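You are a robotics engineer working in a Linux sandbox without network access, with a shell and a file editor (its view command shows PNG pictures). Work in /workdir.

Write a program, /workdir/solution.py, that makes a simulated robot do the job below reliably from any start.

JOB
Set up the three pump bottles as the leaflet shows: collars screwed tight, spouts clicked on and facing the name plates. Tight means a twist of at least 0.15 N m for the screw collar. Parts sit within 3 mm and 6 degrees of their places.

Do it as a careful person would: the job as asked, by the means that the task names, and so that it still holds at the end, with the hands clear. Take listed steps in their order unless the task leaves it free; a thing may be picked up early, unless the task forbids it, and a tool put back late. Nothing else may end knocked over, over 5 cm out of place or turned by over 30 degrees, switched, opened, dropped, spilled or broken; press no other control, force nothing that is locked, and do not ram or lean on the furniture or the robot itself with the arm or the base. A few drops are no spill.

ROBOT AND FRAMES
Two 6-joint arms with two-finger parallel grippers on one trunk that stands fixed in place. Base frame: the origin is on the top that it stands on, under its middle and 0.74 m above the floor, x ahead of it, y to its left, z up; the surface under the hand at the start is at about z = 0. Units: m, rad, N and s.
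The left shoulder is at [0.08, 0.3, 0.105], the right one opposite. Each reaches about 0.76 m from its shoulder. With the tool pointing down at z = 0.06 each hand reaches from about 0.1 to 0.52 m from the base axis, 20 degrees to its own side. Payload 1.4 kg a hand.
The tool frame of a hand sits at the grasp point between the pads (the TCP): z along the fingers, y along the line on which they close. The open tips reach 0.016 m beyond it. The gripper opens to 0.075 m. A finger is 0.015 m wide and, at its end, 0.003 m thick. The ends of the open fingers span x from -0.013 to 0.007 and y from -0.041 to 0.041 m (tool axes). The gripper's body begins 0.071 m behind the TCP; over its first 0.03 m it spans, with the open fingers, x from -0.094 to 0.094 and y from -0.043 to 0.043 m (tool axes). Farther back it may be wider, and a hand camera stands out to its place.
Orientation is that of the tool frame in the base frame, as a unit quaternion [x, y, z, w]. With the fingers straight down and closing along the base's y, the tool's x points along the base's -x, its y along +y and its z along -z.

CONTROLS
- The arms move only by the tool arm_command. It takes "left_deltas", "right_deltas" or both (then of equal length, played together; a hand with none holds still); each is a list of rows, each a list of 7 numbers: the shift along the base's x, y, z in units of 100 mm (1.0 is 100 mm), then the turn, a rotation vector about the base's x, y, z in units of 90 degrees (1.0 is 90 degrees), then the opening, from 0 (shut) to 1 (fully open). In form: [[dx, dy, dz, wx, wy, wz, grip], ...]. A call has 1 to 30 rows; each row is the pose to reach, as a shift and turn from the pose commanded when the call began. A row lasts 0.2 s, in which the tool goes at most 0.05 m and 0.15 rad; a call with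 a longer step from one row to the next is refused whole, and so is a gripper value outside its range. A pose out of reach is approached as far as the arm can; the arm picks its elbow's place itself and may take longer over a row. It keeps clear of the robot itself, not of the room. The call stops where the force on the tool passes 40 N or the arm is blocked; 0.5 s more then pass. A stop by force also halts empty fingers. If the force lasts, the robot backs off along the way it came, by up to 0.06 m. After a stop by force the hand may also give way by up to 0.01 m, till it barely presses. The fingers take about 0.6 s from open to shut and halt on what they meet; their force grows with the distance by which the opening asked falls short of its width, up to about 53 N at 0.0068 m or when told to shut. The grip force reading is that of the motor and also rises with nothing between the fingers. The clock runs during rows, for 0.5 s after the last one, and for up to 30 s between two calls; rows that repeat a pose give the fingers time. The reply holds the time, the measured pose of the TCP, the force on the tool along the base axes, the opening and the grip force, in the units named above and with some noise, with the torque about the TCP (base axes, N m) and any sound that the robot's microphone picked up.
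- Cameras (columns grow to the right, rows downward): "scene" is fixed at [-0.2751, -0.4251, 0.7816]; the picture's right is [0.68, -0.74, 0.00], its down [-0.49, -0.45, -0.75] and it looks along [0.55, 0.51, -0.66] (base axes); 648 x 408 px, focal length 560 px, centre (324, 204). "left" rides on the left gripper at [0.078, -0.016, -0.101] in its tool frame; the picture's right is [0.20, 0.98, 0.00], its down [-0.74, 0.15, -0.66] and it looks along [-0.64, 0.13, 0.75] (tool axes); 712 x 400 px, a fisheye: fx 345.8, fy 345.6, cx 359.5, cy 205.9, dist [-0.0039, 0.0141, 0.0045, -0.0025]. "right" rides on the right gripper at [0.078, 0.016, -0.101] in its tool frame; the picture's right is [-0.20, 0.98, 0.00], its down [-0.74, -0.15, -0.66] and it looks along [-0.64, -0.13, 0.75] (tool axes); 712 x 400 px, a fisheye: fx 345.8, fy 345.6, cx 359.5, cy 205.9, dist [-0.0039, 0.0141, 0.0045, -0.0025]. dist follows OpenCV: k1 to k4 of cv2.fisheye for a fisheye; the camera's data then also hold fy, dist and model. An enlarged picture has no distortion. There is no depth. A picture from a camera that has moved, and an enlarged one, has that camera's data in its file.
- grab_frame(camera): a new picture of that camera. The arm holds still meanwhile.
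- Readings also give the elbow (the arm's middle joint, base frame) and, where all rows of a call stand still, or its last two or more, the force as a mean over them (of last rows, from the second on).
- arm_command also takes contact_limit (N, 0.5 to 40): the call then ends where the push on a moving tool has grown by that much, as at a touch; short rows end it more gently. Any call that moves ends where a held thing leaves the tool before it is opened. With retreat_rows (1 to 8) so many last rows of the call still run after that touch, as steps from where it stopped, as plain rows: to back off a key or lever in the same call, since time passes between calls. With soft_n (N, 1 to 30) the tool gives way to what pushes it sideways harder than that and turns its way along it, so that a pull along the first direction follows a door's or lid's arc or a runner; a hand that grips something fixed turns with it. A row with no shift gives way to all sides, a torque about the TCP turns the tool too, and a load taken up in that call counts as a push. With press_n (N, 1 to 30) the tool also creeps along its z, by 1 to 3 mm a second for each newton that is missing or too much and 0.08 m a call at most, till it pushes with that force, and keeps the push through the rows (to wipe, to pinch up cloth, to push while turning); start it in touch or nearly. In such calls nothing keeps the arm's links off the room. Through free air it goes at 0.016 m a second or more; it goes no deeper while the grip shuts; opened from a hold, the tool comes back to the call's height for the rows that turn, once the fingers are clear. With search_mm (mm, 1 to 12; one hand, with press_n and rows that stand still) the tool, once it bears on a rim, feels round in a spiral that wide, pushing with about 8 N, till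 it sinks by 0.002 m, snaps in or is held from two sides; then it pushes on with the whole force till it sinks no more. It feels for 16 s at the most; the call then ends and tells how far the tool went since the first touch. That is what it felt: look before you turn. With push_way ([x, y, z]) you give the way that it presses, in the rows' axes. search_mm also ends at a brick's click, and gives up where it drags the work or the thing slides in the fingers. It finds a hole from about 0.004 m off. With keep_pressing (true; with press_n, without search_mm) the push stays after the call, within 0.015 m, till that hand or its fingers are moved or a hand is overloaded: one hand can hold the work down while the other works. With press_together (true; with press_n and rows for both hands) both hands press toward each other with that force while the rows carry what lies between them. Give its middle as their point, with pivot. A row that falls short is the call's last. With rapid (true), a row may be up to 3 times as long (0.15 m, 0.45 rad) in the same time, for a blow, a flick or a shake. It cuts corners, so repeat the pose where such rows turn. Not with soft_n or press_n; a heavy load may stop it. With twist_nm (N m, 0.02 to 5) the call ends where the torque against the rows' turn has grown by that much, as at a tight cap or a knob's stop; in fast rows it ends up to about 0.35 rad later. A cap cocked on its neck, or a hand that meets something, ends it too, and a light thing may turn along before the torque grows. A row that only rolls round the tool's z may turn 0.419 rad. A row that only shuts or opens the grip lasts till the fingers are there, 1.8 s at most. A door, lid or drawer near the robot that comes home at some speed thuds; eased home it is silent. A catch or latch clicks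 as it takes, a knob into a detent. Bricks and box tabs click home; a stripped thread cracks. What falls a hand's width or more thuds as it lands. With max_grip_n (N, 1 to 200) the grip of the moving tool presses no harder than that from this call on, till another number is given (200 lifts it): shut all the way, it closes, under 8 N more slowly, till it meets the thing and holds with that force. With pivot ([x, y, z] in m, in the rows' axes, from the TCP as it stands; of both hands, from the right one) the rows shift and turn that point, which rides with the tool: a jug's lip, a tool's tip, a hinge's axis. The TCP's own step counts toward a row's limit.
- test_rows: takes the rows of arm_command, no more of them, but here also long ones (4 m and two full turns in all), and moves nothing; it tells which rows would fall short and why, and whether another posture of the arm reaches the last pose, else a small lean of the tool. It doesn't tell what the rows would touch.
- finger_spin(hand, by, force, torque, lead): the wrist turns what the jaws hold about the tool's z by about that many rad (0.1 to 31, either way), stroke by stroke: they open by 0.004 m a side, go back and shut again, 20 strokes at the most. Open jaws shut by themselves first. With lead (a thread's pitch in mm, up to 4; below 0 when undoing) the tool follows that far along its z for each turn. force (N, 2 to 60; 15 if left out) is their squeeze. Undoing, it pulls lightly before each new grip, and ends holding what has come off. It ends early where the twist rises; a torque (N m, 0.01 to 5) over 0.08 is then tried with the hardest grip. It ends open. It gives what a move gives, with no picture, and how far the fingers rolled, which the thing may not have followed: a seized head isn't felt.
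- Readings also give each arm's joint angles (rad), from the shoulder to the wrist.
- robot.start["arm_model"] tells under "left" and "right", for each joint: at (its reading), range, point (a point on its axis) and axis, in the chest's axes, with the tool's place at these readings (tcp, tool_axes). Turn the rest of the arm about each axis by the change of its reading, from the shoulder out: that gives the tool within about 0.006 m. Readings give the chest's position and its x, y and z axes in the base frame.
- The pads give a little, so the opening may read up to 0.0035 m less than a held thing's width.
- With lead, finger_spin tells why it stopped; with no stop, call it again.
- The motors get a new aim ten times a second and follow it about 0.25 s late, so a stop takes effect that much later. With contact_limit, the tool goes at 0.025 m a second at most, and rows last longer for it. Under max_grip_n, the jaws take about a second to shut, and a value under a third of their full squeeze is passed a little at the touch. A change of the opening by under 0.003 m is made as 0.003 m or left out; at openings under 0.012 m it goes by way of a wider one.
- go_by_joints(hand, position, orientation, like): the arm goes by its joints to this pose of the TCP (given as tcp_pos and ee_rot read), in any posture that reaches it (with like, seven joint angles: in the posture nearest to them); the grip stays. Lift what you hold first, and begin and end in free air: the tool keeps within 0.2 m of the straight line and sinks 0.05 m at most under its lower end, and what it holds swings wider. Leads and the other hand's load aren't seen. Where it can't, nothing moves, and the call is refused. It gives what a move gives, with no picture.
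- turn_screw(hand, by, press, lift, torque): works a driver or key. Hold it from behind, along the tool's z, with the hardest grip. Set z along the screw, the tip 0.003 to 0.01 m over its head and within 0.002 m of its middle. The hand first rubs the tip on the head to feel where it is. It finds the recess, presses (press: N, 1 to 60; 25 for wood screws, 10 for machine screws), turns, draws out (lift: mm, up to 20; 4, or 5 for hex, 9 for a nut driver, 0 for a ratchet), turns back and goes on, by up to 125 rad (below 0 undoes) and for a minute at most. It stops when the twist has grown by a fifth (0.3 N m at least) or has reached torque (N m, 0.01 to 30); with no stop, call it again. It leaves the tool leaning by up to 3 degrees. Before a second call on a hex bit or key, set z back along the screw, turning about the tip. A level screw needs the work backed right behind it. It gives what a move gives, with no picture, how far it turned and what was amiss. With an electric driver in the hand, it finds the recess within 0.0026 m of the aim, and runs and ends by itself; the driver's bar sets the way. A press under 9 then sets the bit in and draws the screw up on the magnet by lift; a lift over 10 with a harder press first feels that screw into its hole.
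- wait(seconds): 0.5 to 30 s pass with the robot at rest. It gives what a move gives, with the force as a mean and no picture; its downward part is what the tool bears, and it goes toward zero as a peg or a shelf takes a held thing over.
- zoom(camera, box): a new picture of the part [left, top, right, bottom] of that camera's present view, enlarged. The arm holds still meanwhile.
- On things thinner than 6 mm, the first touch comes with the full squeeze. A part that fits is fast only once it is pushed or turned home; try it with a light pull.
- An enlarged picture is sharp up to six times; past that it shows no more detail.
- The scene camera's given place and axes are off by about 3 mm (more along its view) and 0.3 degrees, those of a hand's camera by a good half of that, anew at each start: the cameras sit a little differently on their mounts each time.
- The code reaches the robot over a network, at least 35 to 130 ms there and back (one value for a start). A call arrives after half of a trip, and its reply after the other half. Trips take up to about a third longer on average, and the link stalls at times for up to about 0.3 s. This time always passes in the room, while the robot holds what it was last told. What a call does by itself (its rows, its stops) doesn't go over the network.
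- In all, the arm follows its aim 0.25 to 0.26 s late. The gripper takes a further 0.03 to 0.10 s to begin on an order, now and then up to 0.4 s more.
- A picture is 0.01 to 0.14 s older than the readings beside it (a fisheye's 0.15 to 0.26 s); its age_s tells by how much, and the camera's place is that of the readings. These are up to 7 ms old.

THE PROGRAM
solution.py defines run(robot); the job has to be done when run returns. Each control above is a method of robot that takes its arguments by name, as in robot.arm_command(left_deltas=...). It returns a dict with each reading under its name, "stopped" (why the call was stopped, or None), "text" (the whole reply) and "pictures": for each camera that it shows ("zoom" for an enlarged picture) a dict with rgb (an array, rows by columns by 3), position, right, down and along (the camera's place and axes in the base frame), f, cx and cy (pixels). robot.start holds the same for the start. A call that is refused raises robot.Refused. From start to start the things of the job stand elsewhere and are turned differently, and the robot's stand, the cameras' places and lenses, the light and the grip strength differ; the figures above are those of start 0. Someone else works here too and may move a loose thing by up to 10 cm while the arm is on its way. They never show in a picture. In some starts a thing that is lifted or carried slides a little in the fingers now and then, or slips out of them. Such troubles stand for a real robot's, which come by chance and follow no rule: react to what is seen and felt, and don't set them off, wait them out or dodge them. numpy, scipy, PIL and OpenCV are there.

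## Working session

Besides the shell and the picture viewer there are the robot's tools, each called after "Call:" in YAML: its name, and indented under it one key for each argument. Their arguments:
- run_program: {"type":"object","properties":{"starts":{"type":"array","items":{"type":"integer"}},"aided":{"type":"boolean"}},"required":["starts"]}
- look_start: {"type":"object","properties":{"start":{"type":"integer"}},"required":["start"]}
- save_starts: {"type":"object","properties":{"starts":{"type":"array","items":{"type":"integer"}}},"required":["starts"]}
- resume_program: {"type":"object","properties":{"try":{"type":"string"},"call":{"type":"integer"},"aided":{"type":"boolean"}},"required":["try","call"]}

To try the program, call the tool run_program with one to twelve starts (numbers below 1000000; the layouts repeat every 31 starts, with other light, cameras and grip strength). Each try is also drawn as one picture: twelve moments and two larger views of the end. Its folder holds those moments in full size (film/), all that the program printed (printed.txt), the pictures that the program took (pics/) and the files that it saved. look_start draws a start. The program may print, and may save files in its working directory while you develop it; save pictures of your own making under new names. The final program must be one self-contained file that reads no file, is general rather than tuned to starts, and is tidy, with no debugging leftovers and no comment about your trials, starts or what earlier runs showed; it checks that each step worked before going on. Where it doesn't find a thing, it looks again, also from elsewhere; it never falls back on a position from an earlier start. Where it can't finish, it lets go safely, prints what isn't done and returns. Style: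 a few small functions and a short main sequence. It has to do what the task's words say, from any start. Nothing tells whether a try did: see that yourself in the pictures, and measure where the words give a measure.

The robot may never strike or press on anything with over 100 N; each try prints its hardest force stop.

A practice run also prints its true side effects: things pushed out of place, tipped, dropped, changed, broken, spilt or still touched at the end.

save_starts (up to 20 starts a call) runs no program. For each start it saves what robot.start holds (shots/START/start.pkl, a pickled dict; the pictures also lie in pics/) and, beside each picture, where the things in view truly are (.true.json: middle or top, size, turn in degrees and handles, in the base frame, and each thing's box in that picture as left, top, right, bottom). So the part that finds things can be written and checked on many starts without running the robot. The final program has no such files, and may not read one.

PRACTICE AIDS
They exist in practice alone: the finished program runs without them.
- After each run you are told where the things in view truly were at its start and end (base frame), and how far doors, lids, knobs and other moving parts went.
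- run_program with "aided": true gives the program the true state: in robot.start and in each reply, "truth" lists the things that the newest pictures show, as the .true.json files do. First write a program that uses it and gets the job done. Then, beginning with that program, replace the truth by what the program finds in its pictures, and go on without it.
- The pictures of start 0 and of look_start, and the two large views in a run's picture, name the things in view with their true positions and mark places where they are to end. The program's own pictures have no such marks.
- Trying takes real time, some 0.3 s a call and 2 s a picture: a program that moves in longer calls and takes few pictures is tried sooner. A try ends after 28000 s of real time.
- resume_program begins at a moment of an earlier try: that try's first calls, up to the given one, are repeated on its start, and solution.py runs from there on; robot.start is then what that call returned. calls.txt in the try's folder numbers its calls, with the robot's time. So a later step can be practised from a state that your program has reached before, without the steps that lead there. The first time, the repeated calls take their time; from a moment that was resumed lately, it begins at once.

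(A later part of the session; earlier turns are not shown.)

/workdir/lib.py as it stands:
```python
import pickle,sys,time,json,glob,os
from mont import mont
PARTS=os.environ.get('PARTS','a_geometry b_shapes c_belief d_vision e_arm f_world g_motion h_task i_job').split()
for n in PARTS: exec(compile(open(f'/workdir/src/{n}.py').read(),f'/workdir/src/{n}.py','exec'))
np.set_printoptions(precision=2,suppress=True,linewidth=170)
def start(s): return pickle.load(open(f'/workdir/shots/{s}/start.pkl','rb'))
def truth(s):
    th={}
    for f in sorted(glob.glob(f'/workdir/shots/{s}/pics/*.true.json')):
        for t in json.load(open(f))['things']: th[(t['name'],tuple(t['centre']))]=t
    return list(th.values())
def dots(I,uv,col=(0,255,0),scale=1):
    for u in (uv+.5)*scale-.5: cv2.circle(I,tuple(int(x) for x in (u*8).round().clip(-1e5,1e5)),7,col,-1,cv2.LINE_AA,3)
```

```bash
cd /workdir && cat src/h_task.py
```

```text
# ---------------------------------------------------------------- handling parts

class Seat(collections.namedtuple('Seat', 'parent rest clear gates')):
    """Where a part belongs on its parent, and the height over that at which it is well clear.

    Each gate is the height of a rim that it has to pass, how deep it then sinks, and its play there."""

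    def pose(self, height=0):
        return raised(self.parent.pose() @ self.rest if self.parent else self.rest, height)

    def height(self, thing):
        return (thing.pose() - self.pose())[2, 3]


SPIRAL = .7 * np.sqrt(np.r_[0, :14]) * np.exp(2.4j * np.arange(15))
PITCH, SCREWED, THREAD = .003 / (2 * np.pi), .0928, 4 * np.pi


class Worker(Mover):
    origin = target = None

    def survey(self):
        """Find everything, and let each arm learn its errors from views of the tray."""
        self.search(self.things[:3])
        for arm, thing in itertools.product(self.arms, (self.tray, self.rack)):
            self.look(self.view([arm], thing.halo()))
        self.search(self.things)

    def search(self, wanted):
        """Look from ever new places until none of these things is lost."""
        unseen = []
        for _ in range(14):
            if all(thing.known() for thing in wanted):
                return
            if len(unseen) < 8:
                unseen = lattice(self.region(), .015, .01)
                unseen = unseen[gaps(np.c_[unseen, unseen[:, 2]], self.solids()) > .005]
                picture = self.look()
            else:
                picture = self.look(self.view(self.arms, unseen))
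            self.discover(picture)
            unseen = unseen[~self.covered(picture, unseen)]
            for thing in [thing for thing in self.lost() if not thing.sought.upright][:1]:
                for merit, T in self.traces(picture, thing, self.region())[:1]:
                    if merit > .55:
                        self.examine(thing, apply(T, thing.shape.middle[None])[0])
        raise Trouble(f'found no {self.lost()[0].name}')

    def examine(self, thing, point, reach=.06):
        """Find out if and how a fallen thing lies near the point, which takes views from three sides."""
        shots, guesses = [], []
        for k in range(3):
            arm = self.view(self.arms, point + (reach - .02) * FACES, [view for _, view in shots])
            self.look(arm)
            picture = self.shoot(arm, point, reach + .04)
            shots.append((picture, inv(picture.pose())))
            guesses += [(k, T) for _, T in self.traces(picture, thing, point[:2] + [[-reach], [reach]])[:6]]
        results = [self.reconcile(shots[k:] + shots[:k], thing.sought, T) for k, T in guesses]
        merit, T = max(results + [(0, None)], key=lambda result: result[0])
        if merit > (.7 if thing.tints else .6):
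            thing.put(None, T, doubt(2, 2, 2, 2))
            self.measure(picture, thing)

    def turn_costs(self, arm, seat):
        """The cost of putting the held thing on the seat, for each way that it may be turned there."""
        thing = arm.held
        return self.ease(arm, thing, seat.pose() @ thing.shape.turns @ inv(thing.seen_from(arm)()), seat.clear, -.003)

    def plan(self, thing, seat, start=None):
        """The least cost of taking the thing to the seat, from its place or another, with the arm and the grasp."""
        shape = thing.shape
        if start is None and thing.parent in self.arms:
            return self.turn_costs(thing.parent, seat).min(), thing.parent, None
        ends = ((thing if start is None else start).pose() @ shape.lean, shape.rise), (seat.pose(), seat.clear)
        grasps = shape.grasps[:len(TILTS)] if is_upright(ends[0][0]) else shape.grasps
        here, there = (np.array([self.ease(arm, thing, T @ grasps, rise) for arm in self.arms]) for T, rise in ends)
        total = here + (there.min(-1, keepdims=True) if shape.symmetric else there)
        total += .5 * np.array([norm(arm.q - PARKED) < .2 for arm in self.arms])[:, None, None]
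        k, *grasp = np.unravel_index(total.argmin(), total.shape)
        return total.min(), self.arms[k], grasps[tuple(grasp)]

    def spare_seats(self, thing):
        """Some free places for the thing: a plate or pump stands in the rack, the rest on the table.

        What has fallen over may also be laid down."""
        shape, spots = thing.shape, lattice(self.home[:2, 3] + [[-.2, -.25], [.12, .25]], .02, .02)
        spots = self.rng.permutation(spots[gaps(np.c_[spots, np.full(len(spots), .07)], self.solids(thing)) > 0])
        places = [at(x, y, 0, self.rng.uniform(0, 2 * np.pi)) for x, y, _ in spots[:80]]
        seats = [Seat(None, place, .02, []) for place in places]
        if shape in (PLATE, PUMP):
            seats = ([Seat(self.rack, slot, .025, [(.01, .006, .001)]) for slot in RACK_SLOTS] if shape is PLATE else
                     [Seat(self.rack, hole, .103, [(.088, .007, .004)]) for hole in RACK_HOLES])
            taken = [other.pose() for other in self.known() if other.parent is self.rack and other is not thing]
            seats = [seat for seat in seats if all(norm((T - seat.pose())[:2, 3]) > .03 for T in taken)]
        if not is_upright(thing.pose()):
            seats += [Seat(None, place @ shape.tipped(0, 90 * DEG), .02, []) for place in places]
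        return seats

    def stopover(self, thing, seat):
        """A place where the thing can be taken up anew, in a way that suits the seat, or else stands."""
        def cost(spare):
            there = self.plan(thing, spare)[0]
            return there if np.isinf(there) else there + min(self.plan(thing, seat, spare)[0], 60 - 20 * is_upright(spare.rest))
        return min(self.spare_seats(thing), key=cost)

    def spot(self, arm, thing, slack=None):
        """Measure the thing with the arm's camera, or the scene's.  False if its place shows without it."""
        verdicts, slack = [], slack if slack is not None else NUDGED if thing.parent else PUSHED
        for point in None, thing.middle():
            verdicts.append(self.look(arm, point, slacks={thing: slack}).found[thing])
            if verdicts[-1]:
                return True
        return False not in verdicts

    def inspect(self, arm, thing, slack=None):
        if not self.spot(arm, thing, slack):
            raise Trouble(f'the {thing.name} is not where it was', thing)

    def approach(self, arm, thing, grasp):
        """Bring the open fingers around the thing."""
        arm.opening = thing.shape.gape
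        self.travel(arm, arm.joints_for(raised(thing.pose() @ grasp, BACK)))
        self.inspect(arm, thing)
        self.look(arm, thing.middle())
        self.glide(arm, arm.pose(), raised(thing.pose() @ grasp, .7 * BACK), thing.pose() @ grasp, speed=.25)

    def clasp(self, arm, thing, grasp, force):
        """Centre the fingers on the thing and shut them."""
        shape = thing.shape
        for _ in range(3):
            self.inspect(arm, thing)
            goal = pose((thing.pose() @ shape.centre)[:3, 3])
            if self.settle(arm, goal, inv(thing.pose() @ grasp) @ goal, doubt(.8, .7, 1, 5 if shape.round else 1.5)):
                break
        self.grip(arm, 0, force)
        if abs(arm.width - shape.width + .001) > .004:
            raise Trouble(f'no hold on the {thing.name}')

    def hold(self, arm, thing, grasp):
        """From now on the thing rides with the hand, which has centred and squared it."""
        shape, arm.held = thing.shape, thing
        thing.attach(arm, doubt(1, .5, 1, 2))
        self.belief.fade(thing.block, shape.seen, doubt(tilt=.1))
        square = shape.centre @ at(yaw=np.arctan2(-grasp[0, 1], grasp[1, 1]))
        self.belief.pin(lambda X: inv(square) @ grasp @ thing.seen_from(arm)(X) @ square,
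                        np.array([1, .3 * MM, 1, (2.5 if shape is PLATE else .4) * DEG, 1, .5 * DEG if shape is BOTTLE else 1]))

    def pick(self, arm, thing, grasp):
        self.approach(arm, thing, thing.shape.lean @ grasp)
        self.clasp(arm, thing, thing.shape.lean @ grasp, thing.shape.force)
        self.hold(arm, thing, grasp)
        self.lift(arm, thing.shape.rise)

    def check_hold(self, arm, jolt=1):
        """Measure how the held thing sits in the fingers, where its foot may have shifted by some mm."""
        thing = arm.held
        thing.loosen(jolt * thing.shape.seen * doubt(.3, .3, min(2, .06 / thing.shape.centre[2, 3]), .5))
        if self.look(arm, thing.middle()).found[thing] is False or arm.width < thing.shape.width - .005:
            raise Trouble(f'the {thing.name} has slipped')

    def aim(self, arm, seat, height):
        """The tool pose that holds the thing at that height over its seat."""
        return seat.pose(height) @ inv(arm.held.seen_from(arm)())

    def carry(self, arm, seat):
        """Take the held thing over its seat, turned as suits the arm best.  Returns the seat so turned."""
        thing = arm.held
        self.check_hold(arm)
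        costs = self.turn_costs(arm, seat)
        if np.isinf(costs.min()):
            raise Trouble('out of reach')
        seat = seat._replace(rest=seat.rest @ thing.shape.turns[costs.argmin()])
        self.travel(arm, arm.joints_for(self.aim(arm, seat, seat.clear)))
        found = self.look(arm).found
        if seat.parent and not found[seat.parent.base()]:
            self.inspect(None, seat.parent.base())
        self.check_hold(arm)
        return seat

    def line_up(self, arm, seat, rim, tolerance, offset):
        """Hold the thing just over the rim, off its middle by the offset x + iy."""
        self.glide(arm, arm.pose(), self.aim(arm, seat, rim + .006), speed=.2)
        shift = at(offset.real, offset.imag)
        self.look(None, seat.pose(rim)[:3, 3], .06)
        for _ in range(3):
            self.check_hold(arm, .15)
            if self.settle(arm, shift @ seat.pose(rim), arm.held.seen_from(arm)(), tolerance, .004):
                break

    def enter(self, arm, seat, rim, depth, play):
        """Let the held thing sink that deep past the rim, trying all around if it is blocked."""
        tolerance = doubt(play / MM / 3, 1.5, 1, 5 if arm.held.shape.round else 1)
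        for offset in SPIRAL * play * np.exp(2j * np.pi * self.rng.random()):
            self.line_up(arm, seat, rim, tolerance, offset)
            for _ in range(2):
                if seat.height(arm.held) > rim - .7 * depth:
                    self.sink(arm, seat.height(arm.held) - rim + depth)
            self.check_hold(arm)
            if seat.height(arm.held) < rim - depth / 2:
                return
            arm.held.loosen(doubt(tilt=.7))
            for bearer in filter(None, (seat.parent, seat.parent.parent)):
                bearer.loosen(doubt(.5))
            self.belief.fade(arm.wobble, 1, 2 * WOBBLE)
        raise Trouble(f'the {arm.held.name} does not go in')

    def lower(self, arm, seat):
        """Let the held thing down on its seat."""
        for push in 0, 0, 2, 5, 8:
            height = seat.height(arm.held)
            if height < .002:
                return
            self.glide(arm, arm.pose(), self.aim(arm, seat, max(height - .04, 0)), speed=.2, push=push)
            self.check_hold(arm)
        if seat.height(arm.held) > .007:
            raise Trouble(f'the {arm.held.name} does not go down')

    def click(self, arm):
        for push in range(10, 40, 5):
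            if not self.snapped:
                self.press(arm, push)
        if not self.snapped:
            raise Trouble('the spout does not click on')

    def leave(self, thing, seat):
        thing.put(seat.parent, seat.rest, doubt(1, .7, .5, 2))

    def release(self, arm, seat):
        thing, arm.held = arm.held, None
        self.grip(arm, thing.shape.gape - .003)
        self.leave(thing, seat)
        self.lift(arm)
        self.inspect(arm, thing, SLID)
        if seat.height(thing) > .0025 and is_upright(seat.rest):
            raise Trouble(f'the {thing.name} does not sit right')

    def move(self, thing, seat):
        """Take the thing to the seat."""
        if thing.parent not in self.arms:
            cost, arm, grasp = self.plan(thing, seat)
            if np.isinf(cost):
                raise Trouble(f'the {thing.name} is out of reach')
            self.origin = Seat(thing.parent, thing.rest, 0, [])
            self.pick(arm, thing, grasp)
        arm, self.target, self.snapped = thing.parent, seat, False
        seat = self.carry(arm, seat)
        for gate in seat.gates:
            self.enter(arm, seat, *gate)
        if thing.shape is SPOUT and seat.parent:
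            self.click(arm)
        else:
            self.lower(arm, seat)
        self.release(arm, seat)

    def longest_stroke(self, collar):
        """The arm that can turn the collar farthest in one go, its first grasp and the angle."""
        circles = COLLAR.centre @ pointing(np.arange(270, -270, -10) * DEG, TILTS[4:9, None]) @ at(z=-.007)
        strokes = [(arm, run[2:-1]) for arm in self.arms for circle in circles
                   for run in np.split(circle, np.flatnonzero(np.isinf(self.ease(arm, collar, collar.pose() @ circle, 0))))]
        arm, grasps = max(strokes, key=lambda stroke: len(stroke[1]))
        if len(grasps) < 5:
            raise Trouble('the collar is out of reach')
        return arm, grasps[0], min(len(grasps) - 1, 17) * 10 * DEG

    def wind(self, arm, collar, span):
        """Turn the gripped collar clockwise by up to that angle.  Returns the angle, and whether it got tight.

        The last of the thread goes in small steps, after each of which the twist is read.  The joints' friction
        shows in it, so it has to pass the twist wanted by far, or by less for several steps."""
        axis, start = collar.pose(), arm.pose()
        free, angle, excess = (collar.rest[2, 3] - SCREWED) / PITCH - 20 * DEG, 0, 0
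        for _ in range(16):
            goal = min(span, max(angle + 5 * DEG, free))
            angles = np.linspace(angle, goal, 2 + int((goal - angle) / .2))
            tools = axis @ at(z=-PITCH * angles, yaw=-angles) @ inv(axis) @ start
            try:
                self.glide(arm, *tools, speed=.9, push=4, twist_nm=.2 if len(angles) > 2 else 1)
            except Trouble as stop:
                if 'torque grew' not in str(stop):
                    raise
                free = 0
            angle = -heading(arm.pose() @ inv(start))
            excess = max(0, excess + self.reply[arm.name + '_ft_torque'][2] - .25)
            if excess > .12 or goal == span:
                break
        return angle, excess > .12

    def stroke(self, arm, collar, grasp, span):
        """Grip the collar, turn it, let go and swing back.  True once it is tight."""
        self.clasp(arm, collar, grasp, 60)
        angle, tight = self.wind(arm, collar, span)
        self.grip(arm, COLLAR.gape)
        collar.rest = raised(collar.rest, -PITCH * angle)
        collar.loosen(doubt(0, .4))
        collar.parent.loosen(doubt(.5, 0, 0, 1.5))
        self.tray.loosen(doubt(.5, 0, 0, .3))
        self.glide(arm, arm.pose(), *collar.pose() @ at(yaw=np.linspace(-angle, 0, 2 + int(abs(angle) / .2))) @ grasp, speed=.9)
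        return tight

    def screw(self, collar, bottle):
        """Turn the collar until it is tight and seen to be down."""
        if collar.parent is not bottle:
            collar.put(bottle, at(z=SCREWED + PITCH * THREAD), doubt(.2, .5, .3))
        arm, grasp, span = self.longest_stroke(collar)
        self.approach(arm, collar, grasp)
        for _ in range(int(THREAD / span) + 4):
            if self.stroke(arm, collar, grasp, span):
                self.inspect(arm, collar)
                if collar.seen_from(bottle)()[2, 3] < SCREWED + .0015:
                    return self.lift(arm)
        raise Trouble('the collar does not get tight')
```

```bash
cd /workdir && cat src/g_motion.py src/c_belief.py
```

```text
# ---------------------------------------------------------------- moving without touching

PARKED, SWUNG_OUT = np.array([[-1, -.3, 1.7, 1.2, np.pi / 2, 0], [-1.4, .5, .8, 1.2, np.pi / 2, 0]])
BACK, BERTH, ABOVE_ALL = .045, .013, .27


class Mover(World):
    snapped = False

    def take_in(self, reply):
        self.reply = reply
        self.snapped |= 'snap' in reply['text']
        for arm in self.arms:
            arm.read(reply)

    def jump(self, arm):
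        """Go to the parking place by the joints, which also makes the commanded pose known."""
        T = arm.fk(PARKED)
        orientation = Rotation.from_matrix(T[:3, :3]).as_quat().tolist()
        self.take_in(self.ask('go_by_joints', hand=arm.name, position=T[:3, 3].tolist(), orientation=orientation))
        arm.command, arm.adrift = PARKED, False

    def unfold(self):
        """Both hands rise out of their start, open and park."""
        rows = np.c_[np.linspace(.125, 1, 8)[:, None] ** [1, 1, 1, 1, 2, 1] * [0, 0, 1.3, 0, -.4, 0], np.ones(8)].tolist()
        self.take_in(self.ask('arm_command', left_deltas=rows, right_deltas=rows))
        for arm in self.arms:
            self.jump(arm)

    def send(self, arm, commands, **options):
        """Play joint commands, one to a row."""
        for part in np.array_split(commands, (len(commands) + 29) // 30):
            start, T = arm.fk(arm.command), arm.fk(part)
            turns = twist(T @ inv(start))[:, 3:] / (90 * DEG)
            rows = np.c_[(T - start)[:, :3, 3] * 10, turns, np.full(len(part), arm.opening / OPEN)].tolist()
            self.take_in(self.ask('arm_command', **{arm.name + '_deltas': rows}, **options))
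            arm.command = part[-1]
            if self.reply['stopped'] or 'out of reach' in self.reply['text']:
                arm.command, arm.adrift = arm.q, True
            if self.reply['stopped']:
                raise Trouble(self.reply['stopped'])
            if "the robot's body" in self.reply['text']:
                arm.refused = np.vstack([arm.refused, part[-1]])
                if norm((T[-1] - arm.read_pose)[:3, 3]) > .012:
                    raise Trouble('too near to the robot itself')

    def drive(self, arm, path, speed=.85, push=0, **options):
        """Make the readings follow a closely spaced path, at one speed or one for each piece.

        Pictures are older than their readings, so the last rows let the arm come to rest."""
        strides, commands = arm.strides(path) / speed, path + arm.lags(path) + arm.give(path, push)
        count = int(strides.sum()) + 3
        pace = np.cumsum(np.minimum(np.arange(count) + 1, count - np.arange(count)).clip(0, 3))
        commands = np.vstack([arm.command, resampled(commands, strides, pace / pace[-1]).clip(*arm.range.T)])
        for _ in range(4):
            long = np.flatnonzero(arm.strides(commands) > .98)
            commands = np.insert(commands, long + 1, (commands[long] + commands[long + 1]) / 2, 0)
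        self.send(arm, np.vstack([commands[1:]] + [commands[-1]] * 3), **options)

    def glide(self, arm, *poses, speed=.4, **options):
        """Bring the tool truly along straight lines through the poses, the first of which is near."""
        tools = line(poses)
        path = arm.joints_for(tools)
        if arm.margin(path).min() < 0:
            raise Trouble('out of reach')
        path = arm.joints_for(tools, arm.lags(np.vstack([np.linspace(arm.q, path[0], 8), path]))[8:])
        self.drive(arm, np.vstack([np.linspace(arm.q, path[0], 8), path]), speed, **options)

    def lift(self, arm, height=BACK):
        """Raise the tool straight up, by that much or as far as the arm can and need."""
        tools = raised(arm.pose(), np.linspace(0, height, 21))
        reachable = np.cumprod((arm.margin(arm.joints_for(tools)) > .5 * DEG) & (tools[:, 2, 3] < ABOVE_ALL)).sum()
        if reachable > 1:
            self.glide(arm, tools[0], tools[reachable - 1], speed=.3)

    def nudge(self, arm, step, rows=3):
        """Turn some joints a little, and leave the others stuck where they are."""
        way, rest, friction = np.sign(step), arm.q + arm.give(arm.q), arm.friction(arm.q)
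        lag = arm.command - rest
        lag = np.where(step, way * (way * lag).clip(friction, 1.5 * friction), lag * [1, 1, .4, .4, .4, .4])
        goal = (rest + step + lag).clip(*arm.range.T)
        self.send(arm, arm.command + np.linspace(0, 1 + 2 / rows, rows + 3)[1:, None].clip(0, 1) * (goal - arm.command))

    def settle(self, arm, goal, tip, tolerance, hover=0):
        """Bring a frame that rides with the tool to an upright goal, or that high over it on the shoulder's arc.

        Each joint that moves stops a little at random, so as few as will do are nudged.  True if none was."""
        for nudges in range(6):
            tools = arm.true_links(arm.q + 1e-5 * np.eye(7, 6, -1), arm.command - arm.q)[-1]
            errors = twist(inv(goal) @ tools @ tip)
            arc = (errors[2] - errors[0]) / (errors[2, 2] - errors[0, 2]) * [1, 1, 0, 1, 1, 1]
            errors = (errors - errors[:, 2:3] * arc - [0, 0, hover, 0, 0, 0]) / tolerance
            J = (errors[1:] - errors[0]).T / 1e-5 * np.array(list(itertools.product([0, 1], repeat=6)))[:, None]
            steps = -np.linalg.pinv(J) @ errors[0] * J.any(1)
            left = ((errors[0] + (J @ steps[..., None])[..., 0]) ** 2).sum(1) + ((J * SCATTER) ** 2).sum((1, 2))
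            left += 2 * J.any((1, 2)) + (steps ** 2).sum(1) / (2 * DEG) ** 2
            best = np.where(arm.margin(arm.q + steps) > 0, left, np.inf).argmin()
            if best == 0:
                break
            self.nudge(arm, steps[best])
        return nudges == 0

    def sink(self, arm, depth):
        """Lower the tool with the shoulder alone, which keeps it on a known arc."""
        self.nudge(arm, -depth / arm.jacobian(arm.q)[2, 1] * np.eye(6)[1], 6)

    def relax(self, arm):
        """Stop pressing on anything."""
        command = arm.q + arm.lags(arm.q[None])[0] + arm.give(arm.q)
        if norm(command - arm.command) > .5 * DEG:
            self.send(arm, np.linspace(arm.command, command, 5)[1:])

    def press(self, arm, push):
        """Push down with that force."""
        goal = arm.q + arm.give(arm.q, push)
        self.send(arm, arm.command + np.linspace(0, 1.5, 7)[1:, None].clip(0, 1) * (goal - arm.command))

    def grip(self, arm, opening, force=60):
        self.relax(arm)
        arm.opening = opening
        self.send(arm, arm.command[None], max_grip_n=force)

    def obstacles(self, arm, *without):
        limbs = self.arms[arm is self.arms[0]].balls(PARKED, OPEN)[:40]
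        return self.solids(arm.held, *without) + [(pose(ball[:3]), ball[[3, 3, 3, 3]]) for ball in limbs]

    def crowding(self, arm, q, width, solids, room, load=()):
        """For each posture, how far things intrude on the room wanted around the arm, and the least gap.

        Also how far the hand is outside the berth that the robot keeps from its own body."""
        balls = arm.balls(q, width, load)
        own, moving, hand = balls[..., None, :7:2, :], balls[..., 5:, :], balls[..., 17:, :]
        gap = np.minimum(gaps(moving, solids), moving[..., 2] - moving[..., 3])
        to_own = (norm(hand[..., None, :3] - own[..., :3], axis=-1) - own[..., 3]).min(-1) - hand[..., 3]
        gap[..., 12:] = np.minimum(gap[..., 12:], to_own)
        size = moving[..., 3].clip(0, .02)
        return ((np.maximum(1 - gap / (room + size), 0) ** 2).sum(-1), (gap - .2 * size).min(-1),
                np.minimum(to_own, gaps(hand, self.body)).min(-1) - BERTH)

    def park(self, arm):
        if arm.adrift:
            self.pass_to(arm, PARKED + [.1, .1, 0, 0, 0, 0])
            self.jump(arm)
        elif norm(arm.q - PARKED) > .2:
            self.pass_to(arm, PARKED)

    def travel(self, arm, goal):
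        """Go to a posture, with the other arm parked."""
        self.park(self.arms[arm is self.arms[0]])
        if arm.adrift:
            self.park(arm)
        self.pass_to(arm, goal)

    def pass_to(self, arm, goal):
        """Follow the best route to a posture.  A fast arm cuts corners, so it slows down where there is little room."""
        path, gap = self.route(arm, goal)
        self.drive(arm, path, (minimum_filter1d(gap, 7).repeat(3) / .045).clip(.22, .85))
        if norm((arm.fk(goal) - arm.read_pose)[:3, 3]) > .025:
            raise Trouble('something is in the way')

    def route(self, arm, goal):
        """The best of many paths to a posture, and the least gap around the arm at every third point of it."""
        load = [placed(arm.held.seen_from(arm)(), arm.held.shape.balls)] if arm.held else []
        solids, best = self.obstacles(arm), (np.inf, None, None)
        lifts = np.array(list(itertools.product([0, .12, .3, .55], repeat=2)))[..., None] * [0, -1, 0, 0, 0, 0]
        for spread in 0, .15, .3, .3, .5, .5:
            vias = (np.array([arm.q, goal]) + lifts + self.rng.normal(0, spread, lifts.shape)).clip(*(arm.range + [.03, -.03]).T)
            routes = [np.array([arm.q, *pair, goal]) for pair in vias]
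            lengths = np.array([norm(np.diff(route, axis=0) * [1.5, 1.5, 1.5, 1, 1, .7], axis=1) for route in routes])
            paths = np.array([resampled(*both, np.linspace(0, 1, 91)) for both in zip(routes, lengths)])
            crowd, gap, berth = self.crowding(arm, paths[:, 2::3], max(arm.width, arm.opening), solids, .018, load)
            costs = (lengths.sum(1) * (1 + 2 * crowd.mean(1)) + 1000 * np.maximum(.003 - gap.min(1), 0)
                     + 1000 * np.maximum(.01 - berth, 0).mean(1))
            best = min(best, *zip(costs, paths, gap), key=lambda route: route[0])
            if best[2].min() > .003:
                break
        if best[2].min() < min(gap[:, 0].max(), 0) - .004:
            raise Trouble('no clear way')
        return best[1:]

    def view(self, arms, points, used=()):
        """Send one of the arms to where its camera sees the points best, away from used views.  Returns that arm."""
        options = []
        for arm in arms:
            low = .22 if self.home is not None and self.lost()[:1] in ([self.tray], [self.rack]) else .16
            reach, swing, height, roll, tilt = self.rng.uniform([.1, -2, low, -1.5, -.3], [.5, 2, .3, 1.5, .7], (3000, 5)).T
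            q = arm.ik(at(*arm.points[0, :2], yaw=swing) @ at(reach, 0, height) @ pointing(roll, tilt))
            q, lens = q[arm.margin(q) > .1], self.lenses[arm.name]
            views = inv(arm.true_links(q, 0)[-1] @ arm.camera.rest)
            spots = apply(views, thinned(points, 200))
            worth = np.minimum(1, .35 / norm(spots, axis=-1)) ** 2 * (abs(lens.project(spots) - [356, 160]) < [290, 130]).all(-1)
            for view in used:
                worth *= np.minimum(1, norm((views @ inv(view))[:, None, :3, 3], axis=-1) / .2) ** 2
            ranked = np.argsort(-worth.sum(1))[:120]
            ranked = ranked[self.crowding(arm, q[ranked], OPEN, self.obstacles(arm), .02)[1] > .04]
            for k in ranked[:30]:
                lens.block(views[k], self.solids(), arm.balls(q[k], OPEN))
                options.append(((worth[k] * lens.sees(spots[k])).sum(), arm, q[k]))
        _, arm, q = max(options, key=lambda option: option[0])
        self.travel(arm, q)
        return arm

    def ease(self, arm, thing, tools, rise, least=0):
        """The cost of gripping or releasing the thing at each tool pose; infinite where the arm can't."""
        q = arm.joints_for(raised(tools[..., None, :, :], np.array([0, .2, .5, 1]) * max(rise, BACK)))
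        margin, costs = arm.margin(q).min(-1), np.full(tools.shape[:-2], np.inf)
        good = (margin > 3 * DEG) & (abs(q[..., :1, :] - arm.refused).max(-1) > .1).all(-1)
        if good.any():
            solids, sight = self.obstacles(arm, thing), np.linspace(.3, 1, 8)[:, None] * np.r_[arm.camera.rest[:3, 3], 0]
            crowd, gap, berth = self.crowding(arm, q[good], thing.shape.gape, solids, .006)
            tilt, reach = np.arccos(-tools[good, 2, 2].clip(-1, 1)), norm(tools[good, :2, 3] - arm.points[0, :2], axis=-1)
            costs[good] = np.where(gap.min(-1) > least, .3 * crowd.sum(-1) + 2 * tilt ** 2 + 4 * reach ** 2
                                   + 2 * np.maximum(1 - margin[good] / .25, 0) ** 2
                                   + 3 * np.maximum(1 - berth.min(-1) / .01, 0) ** 2
                                   + 4 * (gaps(placed(tools[good], sight), solids).min(-1) < .005), np.inf)
        return costs


# ---------------------------------------------------------------- the Kalman filter

class Belief:
    """Mean x and covariance P of all errors.  A pose is a function of x, or of a stack X of such."""

    def __init__(self):
        self.x, self.P = np.zeros(0), np.zeros((0, 0))

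    def add(self, sigma):
        block = slice(len(self.x), len(self.x) + len(sigma))
        self.x, self.P = np.pad(self.x, (0, len(sigma))), np.pad(self.P, (0, len(sigma)))
        self.fade(block, 0, sigma)
        return block

    def fade(self, block, keep, sigma):
        self.x[block] *= keep
        self.P[block] *= np.c_[keep]
        self.P[:, block] *= keep
        self.P[block, block] += np.diag(np.square(sigma))

    def linear(self, function):
        """The pose at the mean, and how its twist changes with x."""
        T = function(self.x + 1e-6 * np.eye(len(self.x) + 1, len(self.x), -1))
        return T[0], twist(inv(T[0]) @ T[1:]).T / 1e-6

    def fuse(self, J, H, b):
        """Take in a measurement of J dx, given as information matrix H and vector b."""
        gain = self.P @ J.T @ inv(np.eye(len(H)) + H @ J @ self.P @ J.T)
        self.x = self.x + gain @ b
        P = self.P - gain @ H @ J @ self.P
        self.P = (P + P.T) / 2

    def pin(self, function, sigma):
        """Take in that the pose is the identity, to within sigma."""
        T, J = self.linear(function)
        H = np.diag(1 / np.square(sigma))
        self.fuse(J, H, H @ twist(inv(T)))


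class Frame:
    """An uncertain pose that rides on a parent (None: the table).  Its errors turn about the pivot."""

    def __init__(self, belief, parent, rest, sigma, pivot=np.eye(4)):
        self.belief, self.block, self.pivot = belief, belief.add(sigma), pivot
        self.parent, self.rest = parent, rest

    def pose(self, X=None):
        T = self.rest @ self.pivot @ moved((self.belief.x if X is None else X)[..., self.block]) @ inv(self.pivot)
        return T if self.parent is None else self.parent.pose(X) @ T

    def seen_from(self, other):
        return self.pose if other is None else lambda X=None: inv(other.pose(X)) @ self.pose(X)

    def put(self, parent, rest, sigma):
        self.parent, self.rest = parent, rest
        self.belief.fade(self.block, 0, sigma)

    def loosen(self, sigma):
        self.belief.fade(self.block, 1, sigma)

    def attach(self, parent, sigma):
        """Change the parent and keep the pose."""
        rest, J = self.belief.linear(lambda X: self.seen_from(parent)(X) @ self.pivot)
        change = np.eye(J.shape[1])
        change[self.block] = J
        self.belief.P = change @ self.belief.P @ change.T
        self.belief.x[self.block] = 0
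        self.parent, self.rest = parent, rest @ inv(self.pivot)
        self.loosen(sigma)


class Thing(Frame):
    def __init__(self, belief, name, shape, parent=None):
        super().__init__(belief, parent, None, doubt(.1), shape.centre)
        self.name, self.shape, self.sought, self.tints = name, shape, shape, []

    def known(self):
        return self.rest is not None and (not isinstance(self.parent, Thing) or self.parent.known())

    def base(self):
        """What stands on the table: the thing itself, or the one that bears it."""
        return self.parent.base() if isinstance(self.parent, Thing) else self

    def middle(self):
        return apply(self.pose(), self.shape.middle[None])[0]

    def halo(self):
        """Points just outside the thing's edges."""
        edges = self.shape.edges
        return apply(self.pose(), edges[:, :3] + 4 * MM * unit(edges[:, 6:9] + edges[:, 9:12]))

    def solids(self):
        T = self.pose()
        return [(T @ place, size) for place, size in self.shape.solids]
```

```bash
cd /workdir && cat replay.py && cat x20.py && cat x24.py && cat tail.py && wc -l dev.py && ls runs | tail -20 && ls runs/043* | head -30
```

```text
"""replay of a run's log: from replay import *; w = replayed('029_start0', 67)"""
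import pickle, glob, json, os, sys
from lib import *
exec(compile(open('/workdir/dev.py').read(), '/workdir/dev.py', 'exec'))
def watchdog(s=0): pass
from PIL import Image
class Tape:
    Refused = RuntimeError
    def __init__(s, run, n):
        d = f'/workdir/runs/{run}'; s.L = {e[0]: e for e in pickle.load(open(d + '/log.pkl', 'rb'))}; s.n = n
        pics = [f for f in sorted(glob.glob(d + '/pics/*.png'), key=lambda f: int(os.path.basename(f).split('_')[0])) if not os.path.basename(f).startswith('000')]
        calls = [k for k, e in s.L.items() if e[1] in ('zoom', 'grab_frame')]
        s.pics = dict(zip(calls[::-1], pics[::-1])); s.start = None
    def picture(s, n):
        f = s.pics[n]; d = json.load(open(f[:-3] + 'json')); d['rgb'] = np.array(Image.open(f).convert('RGB')); return d
    def __getattr__(s, name):
        def call(**k):
            s.n += 1; _, was, k0, r = s.L[s.n]; assert was == name, (s.n, was, name)
            r = dict(r, text='')
            if name in ('zoom', 'grab_frame'): r['pictures'] = {'zoom' if name == 'zoom' else k['camera']: s.picture(s.n)}
            return r
        return call
def replayed(run, n, ck=None):
    os.makedirs('/tmp/rp', exist_ok=True); os.chdir('/tmp/rp')
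    return Dev.load(Tape(run, n), f'/workdir/runs/{run}/ck_{ck or n}.pkl', n)
_job = run
Job = Dev
def run(robot):
    try: _job(Spy(robot))
    except Exception:
        traceback.print_exc(file=sys.stdout); pickle.dump(Spy.log, open('log.pkl', 'wb'))
    print('-' + ' ' * 3000 + '-')
# resume at a checkpoint and finish the job
CASES = eval(open('/workdir/cases.txt').read())
def run(robot):
    def near(case):
        r = {e[0]: e for e in pickle.load(open(f'/workdir/runs/{case[0]}/log.pkl', 'rb'))}[case[1]][3]
        a, b = (np.array([t['centre'] for t in x['truth']]) for x in (r, robot.start))
        return norm(a[:, None] - b, axis=-1).min(1).mean()
    RUN, n, kinds = min(CASES, key=near)
    w = Dev.load(robot, f'/workdir/runs/{RUN}/ck_{n}.pkl', n); print(RUN, n)
    try:
        try:
            if any(a.held for a in w.arms):
                try: w.check_hold([a for a in w.arms if a.held][0])
                except Trouble as t: print(t)
                w.recover(None)
            for things in [w.kinds[k] for k in kinds]:
                for _ in range(sum((things[0].shape, c) not in w.seated for c in POCKETS)):
                    colour = w.insist(w.install, things)
                    if things is w.collars: w.insist(w.tighten, colour)
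        except Trouble as t: print('Giving up', t)
        w.insist(w.withdraw); w.report()
    except Exception:
        traceback.print_exc(file=sys.stdout)
    pickle.dump(Spy.log, open('log.pkl', 'wb'))
    print('-' + ' ' * 3000 + '-')
_run = run
def run(robot):
    watchdog()
    try: _run(robot)
    finally: faulthandler.cancel_dump_traceback_later()
144 dev.py
040_start11
040_start14
040_start18
040_start3
040_start5
041_start31
041_start32
041_start33
041_start34
041_start35
041_start36
041_start39
041_start40
041_start41
041_start42
041_start45
041_start49
042_start34
043_start34
044_start41
calls.txt
ck_689.pkl
ck_847.pkl
film
film.png
log.pkl
o0556.jpg
o0557.jpg
o0559.jpg
o0561.jpg
o0564.jpg
o0567.jpg
o0568.jpg
o0570.jpg
o0571.jpg
o0576.jpg
o0578.jpg
o0580.jpg
o0582.jpg
o0586.jpg
o0588.jpg
o0590.jpg
o0592.jpg
o0593.jpg
o0595.jpg
o0598.jpg
o0601.jpg
o0603.jpg
o0604.jpg
o0606.jpg
```

```bash
cd /workdir && cat dev.py
```

```text
# ---- dev harness
import pickle, time, traceback, os, faulthandler, sys
T_BEGIN = time.time()
def watchdog(seconds=150):
    sys.stdout.flush(); faulthandler.dump_traceback_later(seconds, exit=True, file=sys.__stderr__)
    if time.time() - T_BEGIN > 5400: raise SystemExit('dev time limit')
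np.set_printoptions(precision=2, suppress=True, linewidth=200)
U6 = np.array([MM] * 3 + [DEG] * 3)
class Spy:
    first, log, twists = True, [], []
    def __init__(s, robot): s.r, s.start, s.Refused, s.n, s.truth, s.t = robot, robot.start, robot.Refused, 0, [], 0
    def __getattr__(s, name):
        def call(**k):
            watchdog(1500 if s.first else 300); s.first = False; s.n += 1; r = getattr(s.r, name)(**k); watchdog(); s.t = r.get('time', s.t)
            if r.get('pictures') and 'truth' in r: s.truth = r['truth']
            if 'twist_nm' in k: h = 'left' if 'left_deltas' in k else 'right'; s.twisted = r[h + '_ft_torque'][2], r[h + '_gripper_force']; s.twists.append(s.twisted[0])
            s.log.append((s.n, name, k, {a: b for a, b in r.items() if a not in ('pictures', 'text')}))
            extra = [l for l in r['text'].split('\n') if not l.startswith(('time', 'stops so far', 'left_', 'right_', 'chest', 'left joints allow', 'right joints allow'))]
            if extra and name not in ('zoom', 'grab_frame'): print(f'   [{s.n} {name}]', ' | '.join(extra)[:400])
            return r
        return call
_init = Trouble.__init__
def _trace(s, *a): Trouble.where = [f'{f.name}:{f.lineno}' for f in traceback.extract_stack()][-9:-1:2]; _init(s, *a)
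Trouble.__init__ = _trace; Trouble.where = None
class Dev(Job):
    notes = []
    def say(s, *a):
        print(f'{s.robot.n:4d} {s.robot.t:6.1f}', *[(x / U6).round(1) if isinstance(x, np.ndarray) and x.shape == (6,) else x for x in a])
    def note(s, picture, thing, T, J, slack, fit):
        if fit: s.notes.append((thing, fit, slack is not None))
    def look(s, arm=None, point=None, radius=.07, slacks={}):
        s.notes.clear(); T0 = arm.pose() if arm else None
        held = arm and arm.held; H0 = held and held.seen_from(arm)() @ held.shape.centre
        p = super().look(arm, point, radius, slacks)
        if held:
            d = twist(inv(H0) @ held.seen_from(arm)() @ held.shape.centre)
            if norm(d[:3]) > .003 or norm(d[3:]) > 4 * DEG: s.say('  SLID', held.name, d, s.truly(held))
        print(f'{s.robot.n:4d}   look', arm.name[0] if arm else 's', 'w' if point is None else 'z', (twist(inv(T0) @ arm.pose()) / U6).round(1) if arm else '',
              ' '.join(f"{'~' * wide}{t.name[:2]}{f.agreement*100:.0f}{'' if p.found.get(t) else '?' if p.found.get(t) is None else '!'}" for t, f, wide in s.notes))
        s.overlay(p); return p
    def overlay(s, p):
        I = p.data['rgb'][..., ::-1].copy()
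        for th in (p.arm.fingers if p.arm else []) + s.known():
            T = inv(p.pose()) @ th.pose()
            if not p.inside(apply(T, th.shape.edges[::7, :3])).any(): continue
            s.block_view(p, th); E, _ = p.visible(th.shape, T, 150)
            for u in (p.outline(E, T)[0] if len(E) else []): cv2.circle(I, tuple(int(x) for x in (u * 8).round()), 6, (0, 255, 0), -1, cv2.LINE_AA, 3)
        cv2.imwrite(f'o{s.robot.n:04d}.jpg', I)
    def identify(s, arm, point):
        n = len(s.lost()); before = s.lost(); super().identify(arm, point)
        s.say('identify', (point / MM).round(), [t.name for t in before if t.rest is not None])
    def pick(s, arm, thing, g):
        s.say('PICK', thing.name, (thing.pose()[:3, 3] / MM).round(), arm.name, 'tilt', round(np.arccos(-g[2, 2].clip(-1, 1)) / DEG), 'cpu', round(time.process_time()))
        super().pick(arm, thing, g)
    def clasp(s, arm, thing, grasp, force):
        try: super().clasp(arm, thing, grasp, force)
        finally: s.say('  clasp', twist(inv(thing.pose() @ grasp) @ arm.pose()), f'w {arm.width / MM:.1f}')
    def line_up(s, arm, seat, rim, tolerance, offset):
        super().line_up(arm, seat, rim, tolerance, offset); s.say('  lined', np.array([offset.real, offset.imag]).round(4) / MM, twist(inv(seat.pose(rim)) @ arm.held.pose()), s.truly(arm.held))
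    def enter(s, arm, seat, rim, depth, play):
        try: super().enter(arm, seat, rim, depth, play)
        finally: s.say('  entered', twist(inv(seat.pose(rim)) @ arm.held.pose()), s.truly(arm.held))
    def lower(s, arm, seat):
        try: super().lower(arm, seat)
        finally: s.say('  lowered', twist(inv(seat.pose()) @ arm.held.pose()), s.felt(arm))
    def press(s, arm, push):
        super().press(arm, push); s.say('  press', push, s.felt(arm))
    def release(s, arm, seat):
        thing = arm.held
        try: super().release(arm, seat)
        finally:
            if thing.known(): s.say('  SITS', thing.name, twist(inv(seat.pose()) @ thing.pose()), s.truly(thing))
    def stroke(s, arm, collar, grasp, span):
        s.robot.twists = []; t = super().stroke(arm, collar, grasp, span)
        s.say('  stroke', arm.name[0], round(span / DEG), t, 'Tz', np.array(s.robot.twists), f'left {(collar.rest[2, 3] - SCREWED) / PITCH / DEG:.0f} gap {(collar.seen_from(collar.parent)()[2, 3] - SCREWED) / MM:.1f} grip {s.robot.twisted[1]:.0f}', s.truly(collar)); return t
    def truly(s, th):
        c = th.middle()
        ts = [t for t in s.robot.truth if th.name.split()[-1] in t['name']]
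        if not ts: return ''
        t = min(ts, key=lambda t: norm(np.array(t['centre']) - c))
        return f"| TRUE {(np.array(t['centre']) / MM).round()} foot {t['foot_top_z'][0] * 1e3:.0f} yaw {t['yaw']:.0f} tilt {t['tilt']} est {(c / MM).round()[:2]}"
    def insist(s, step, *a):
        s.say('STEP', step.__name__); r = super().insist(step, *a); s.save(str(s.robot.n)); return r
    def recover(s, missing):
        s.say('  RECOVER', Trouble.where); s.odd(); super().recover(missing)
    def lean(s, plate, seat):
        r = super().lean(plate, seat); s.say('  LEAN', round(r / MM, 1), twist(inv(seat.rest) @ plate.rest), s.truly(plate)); return r
    def retrace(s, thing, below):
        super().retrace(thing, below); s.say('  RETRACED', thing.name, thing.known()); s.odd()
    def report(s):
        super().report(); s.finish()
    def odd(s):
        for t in s.robot.truth:
            ths = [th for th in s.known() if th.name.split()[-1].replace('tray', 'caddy') == t['name'].split()[-1] and th is not s.leaflet and th is not s.rack]
            if not ths: continue
            c = np.array(t['centre']); d = min(norm(th.middle()[:2] - c[:2]) for th in ths)
            if d > (.025 if 'spout' in t['name'] else .008) or t['tilt'] > 12: print('       ODD', t['name'], (c / MM).round(), f"foot {t['foot_top_z'][0] * 1e3:.0f} yaw {t['yaw']:.0f} tilt {t['tilt']} off {d * 1e3:.0f}")
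    def compare(s, names=''):
        for t in s.robot.truth:
            c = np.array(t['centre'])
            th = min(s.known(), key=lambda th: norm(th.pose()[:2, 3] - c[:2]) + .05 * (th.name.split()[-1] not in t['name']))
            if th.name.split()[-1] in t['name'] and names in t['name'] and (c[2] > .03 or names not in ('spout', 'collar')): print('      true', t['name'], (c / MM).round(), t['foot_top_z'], 'yaw', t['yaw'], 'tilt', t['tilt'], '| est', twist(th.pose()) / U6)
    def save(s, name):
        r, s.robot = s.robot, None; frames = [None] + s.things + s.arms
        st = dict(home=s.home, seated={(next(i for i, t in enumerate(s.things) if t.shape is k[0]), k[1]): s.things.index(v) for k, v in s.seated.items()}, tight=s.tight, start=r.start, x=s.belief.x, P=s.belief.P, white={k: l.white for k, l in s.lenses.items()},
                  things=[(next(i for i, f in enumerate(frames) if f is t.parent), t.rest, t.tints) for t in s.things],
                  arms=[(a.q, a.command, a.adrift, a.opening, a.width, a.read_pose, next(i for i, f in enumerate(frames) if f is a.held), [f.rest for f in a.fingers]) for a in s.arms])
        s.robot = r; pickle.dump(st, open(f'ck_{name}.pkl', 'wb')); s.say('CHECKPOINT', name)
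    @classmethod
    def load(cls, robot, path, n=0):
        st = pickle.load(open(path, 'rb')); spy = Spy(robot); spy.start = st['start']; spy.n = n; s = cls(spy); frames = [None] + s.things + s.arms
        s.belief.x, s.belief.P = st['x'], st['P']
        for k, w in st['white'].items(): s.lenses[k].white = w
        for t, (i, rest, tints) in zip(s.things, st['things']): t.parent, t.rest, t.tints = frames[i], rest, tints
        for a, (a.q, a.command, a.adrift, a.opening, a.width, a.read_pose, i, fr) in zip(s.arms, st['arms']):
            a.held = frames[i]
            for f, r in zip(a.fingers, fr): f.rest = r
        s.home, s.tight = st.get('home', s.tray.pose()), st.get('tight', [])
        s.seated = {(s.things[i].shape, c): s.things[v] for (i, c), v in st['seated'].items()}; return s
    def felt(s, arm):
        r = s.reply; w = np.r_[r.get(arm.name + '_mean force', r[arm.name + '_ft_force']), r[arm.name + '_ft_torque']]
        return f"lag {((arm.command - arm.q) / DEG).round(1)} F {w[:3].round()} w {arm.width / MM:.1f}"
    def finish(s):
        s.robot.grab_frame(camera='scene'); pickle.dump(s.robot.log, open('log.pkl', 'wb'))
        for t in s.robot.truth:
            if any(k in t['name'] for k in ('bottle', 'pump', 'collar', 'plate')): print('FINAL', t['name'], (np.array(t['centre']) / MM).round(), f"foot {t['foot_top_z'][0] * 1e3:.0f} yaw {t['yaw']:.0f} tilt {t['tilt']}")
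        s.say('END', 'cpu', round(time.process_time()), 'real', round(time.time() - T_BEGIN))
_rec = World.reconcile
def _reconcile(shots, shape, T):
    m, T2 = _rec(shots, shape, T); Dev.recs.append((m, T2, shape)); return m, T2
Dev.recs = []; Dev.reconcile = staticmethod(_reconcile)
def _examine(s, thing, point, *a):
    s.recs.clear(); s.say('EXAMINE', thing.name, (point / MM).round()); Job_.examine(s, thing, point, *a)
    for m, T, sh in sorted(s.recs, key=lambda r: -r[0])[:4]: print(f'      merit {m:.2f} centre', (apply(T, np.array([[0, 0, .052 if sh.width > .04 else .062]]))[0] / MM).round(), 'tilt', round(np.arccos(T[2, 2].clip(-1, 1)) / DEG), 'heading', round(np.arctan2(T[1, 2], T[0, 2]) / DEG))
    if thing.known(): s.say('  FOUND', s.truly(thing))
def _stopover(s, thing, seat):
    t = time.process_time(); r = Job_.stopover(s, thing, seat); s.say('STOPOVER', twist(r.pose()), 'cost', round(s.plan(thing, r)[0], 1), round(s.plan(thing, seat, r)[0], 1), 'cpu', round(time.process_time() - t)); return r
Job_ = Dev.__mro__[1]; Dev.examine, Dev.stopover = _examine, _stopover
def _pass(s, arm, goal):
    try: Job_.pass_to(s, arm, goal)
    finally:
        e = norm((arm.fk(goal) - arm.read_pose)[:3, 3])
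        if e > .012: s.say('  ARRIVED OFF', round(e / MM), arm.name)
Dev.pass_to = _pass
```

```bash
cd /workdir && grep -n "look s" runs/043_start34/printed.txt | cut -c1-170 | head -60
```

```text
13: 570   look s z  tr36? bo48? bo71 pu44? co33! co29? sp32? sp19! na49! na55
24: 588   look s z  tr39? bo52 bo55 bo55 pu44? co33! co33! sp12? sp10! na53 na98
25: 590   look s z  tr45? bo50 bo67 bo55 pu22? co32! co25! sp8? sp9! na57 na96
39: 606   look s z  tr43? bo54 bo64 bo23? pu65 co31! co27? sp20? sp10! na49! na62
51: 634   look s z  tr46? bo50 bo65 bo55 pu65 co35! co32! sp10? sp11! na60 na92
52: 636   look s z  tr47? bo58 bo65 bo55 pu52 co34! co31! sp24? sp10! na60 na96
67: 663   look s z  tr41? bo50 bo68 bo25? pu68 co32! co20? sp14? sp8! na55 na71
78: 687   look s z  tr46? bo54 bo60 bo55 pu61 co31! co38! sp12? sp10! na57 na86
79: 689   look s z  tr46? bo54 bo65 bo55 pu65 co29! co38! sp8? sp13! na64 na85
92: 707   look s z  tr26? ra21? bo14? co22? na67
102: 722   look s z  tr44! ra17? bo42? co23? na55 na62
103: 724   look s z  tr45! ra17? bo40? co22? na55 na60
116: 740   look s z  tr26? ra7? bo14? co21? na31?
126: 756   look s z  tr45! ra12? bo42? co21? na64 na49!
127: 758   look s z  tr43! ra8? bo42? co23? na66 na49!
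141: 780   look s z  tr32? ra7? bo19? co25? na32?
151: 795   look s z  tr42! ra8? bo44? co30! na58 na68
152: 797   look s z  tr43! ra13? bo45? co24? na65 na68
165: 814   look s z  tr34? ra11? bo19? co18? na38?
171: 822   look s z  tr61 ra11? bo33? co18? na64
182: 845   look s z  tr57 ra4? bo21? co28! na57 na70
183: 847   look s z  tr61 ra4? bo19? co31? na55 na70
```

```bash
cd /workdir && grep -n "look s" runs/041_start34/printed.txt | cut -c1-150 | head -60; cat cases.txt
```

```text
26:  38   look s z  tr100 bo95 bo94 sp100
46:  62   look s z  tr92 ra100 bo84 pu100 na100 na93
66:  86   look s z  tr100 bo92 bo89
86: 112   look s w  tr96 ra95 bo94 bo87 bo94 pu61 pu89 pu72 co82 co78 sp83 sp79 na68 na96 na100
88: 115   look s z  tr98 bo80 bo61 pu86
109: 140   look s w  tr96 ra96 bo93 bo94 bo90 pu68 pu87 pu72 co78 co90 sp76 sp75 na74 na96 na98
111: 143   look s z  tr99 bo75 bo80 bo37? pu61 pu74
134: 175   look s z  tr100 bo93 pu81
155: 204   look s z  tr100 bo88 bo93 pu66 pu92 co90
160: 209   look s z  tr100 bo86 bo91 pu93 pu100 co90
201: 279   look s z  tr100 bo93 bo92 bo96 pu84 pu100 pu94 co91 co95
207: 286   look s z  tr100 bo93 bo100 bo90 pu82 pu94 co98 co96
247: 356   look s z  tr90 bo78 pu89
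252: 361   look s z  tr94 bo91
300: 450   look s z  bo88 pu71 pu95 co77 co91 sp87
322: 474   look s z  tr100 bo88 bo94 pu30? pu75 pu92 co81 co42? co93 sp88 sp93
345: 505   look s z  tr100 co94 sp98
368: 534   look s z  tr95 bo92 bo96 pu57 co86 co70 sp89 na75
379: 552   look s z  tr98 bo94 bo100 pu72 co85 co69 sp89 na96
380: 554   look s z  tr96 bo94 bo100 pu76 co78 co74 sp86 na96
393: 571   look s w  tr94 ra69 ~ra95 ra95 bo88 bo91 bo21? pu84 pu62 co89 co72 co26? sp77 sp59 sp82 na87 na96 na33?
403: 578   look s w  tr48 ~tr93 tr93 ra97 bo97 bo88 bo47? pu74 pu69 pu57 co90 co89 co45! sp64 sp37! sp79 na87 na96 na45?
406: 581   look s z  tr3? bo10? bo75 bo4? pu6? co29! co36? co7! sp27! sp13! na15!
438: 593   look s z  tr95 bo100 bo100 bo0? pu7? pu66 pu45? co85 co85 co8! sp88 sp75 na92 na69
449: 601   look s z  tr92 bo100 bo88 bo4? pu10? pu65 pu55 co89 co84 co8! sp84 sp78 na96 na50
461: 620   look s z  tr76 bo100 bo87 bo0? pu11? pu74 pu55 co85 co80 co8! sp85 sp19? sp75 na96 na25!
462: 622   look s z  tr79 bo100 bo87 bo0? pu11? pu74 pu45? co84 co85 co9! sp85 sp19? sp77 na96 na25!
477: 641   look s z  tr99 ra100 bo96 pu50 co90 na59
489: 662   look s z  tr99 ra100 bo98 pu62 co88 sp82 na91 na85
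490: 664   look s z  tr98 ra100 bo100 pu62 co91 sp88 na95 na83
503: 677   look s z  tr99 ra100 bo80 pu57 co87 na94
508: 685   look s z  tr98 ra100 bo82 pu57 co89 na92
522: 705   look s z  tr96 ra100 bo98 pu55 co89 sp76 na91 na91
523: 707   look s z  tr97 ra100 bo96 pu52 co89 sp88 na91 na91
[('041_start34',554,[4]),('041_start41',545,[3])]
```

```bash
cd /workdir && for r in runs/041_* runs/044* runs/040*; do echo $r $(grep "look s z" $r/printed.txt | grep -o " tr[0-9]*" | tr -d ' tr' | tr '\n' ' '); done
```

```text
runs/041_start31 96 99 94 94 96 90 94 100 100 86 92 100 100 92 98 99 74 93 95 97 95 94 97
runs/041_start32 98 99 100 100 100 100 98 100 96 95 93 98
runs/041_start33 95 93 94 95 96 95 97 94 100 97 89 91 96 98 99 99 87 83 84 100 100 82 100 100 93 99 99
runs/041_start34 100 92 100 98 99 100 100 100 100 100 90 94 100 100 95 98 96 3 95 92 76 79 99 99 98 99 98 96 97
runs/041_start35 100 99 99 100 93 100 100 100 100 61 99 98 94 99 99 98
runs/041_start36 92 90 79 80 87 100 100 100 92 94 87 85 100 86 89 94 99 99 100 99 99 88 98 97
runs/041_start39 92 94 95 95 94 93 96 97 92 94 89 100 100 100 100 98 69 74 74 78 74 73 76 99 100 79 99 99 80 99 98 93 99 97
runs/041_start40 100 100 99 100 99 96 100 98 99 90 88 74 83 100 87 85 94 94 94 87 100 71 95 92
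runs/041_start41 98 96 100 100 100 100 94 100 85 100 83 90
runs/041_start42 100 100 100 100 100 100 100 100 100 72 90 100 96 99 98 94 99 97 93 96 97 95 92 98 95
runs/041_start45 100 78 92 98 72 100 98 60 71 78 98 94 79 98 85 70 99 94
runs/041_start49 89 92 91 93 91 96 92 96 99 96 88 92 96 98 95 98 88 96 96 62 90 93 91 99 98
runs/044_start41
runs/040_start1 100 99 100 100 100 100
runs/040_start11 98 100 99
runs/040_start14 100 94
runs/040_start18 100 100 90
runs/040_start3 100 97 99 98
runs/040_start5 94 95 88
```

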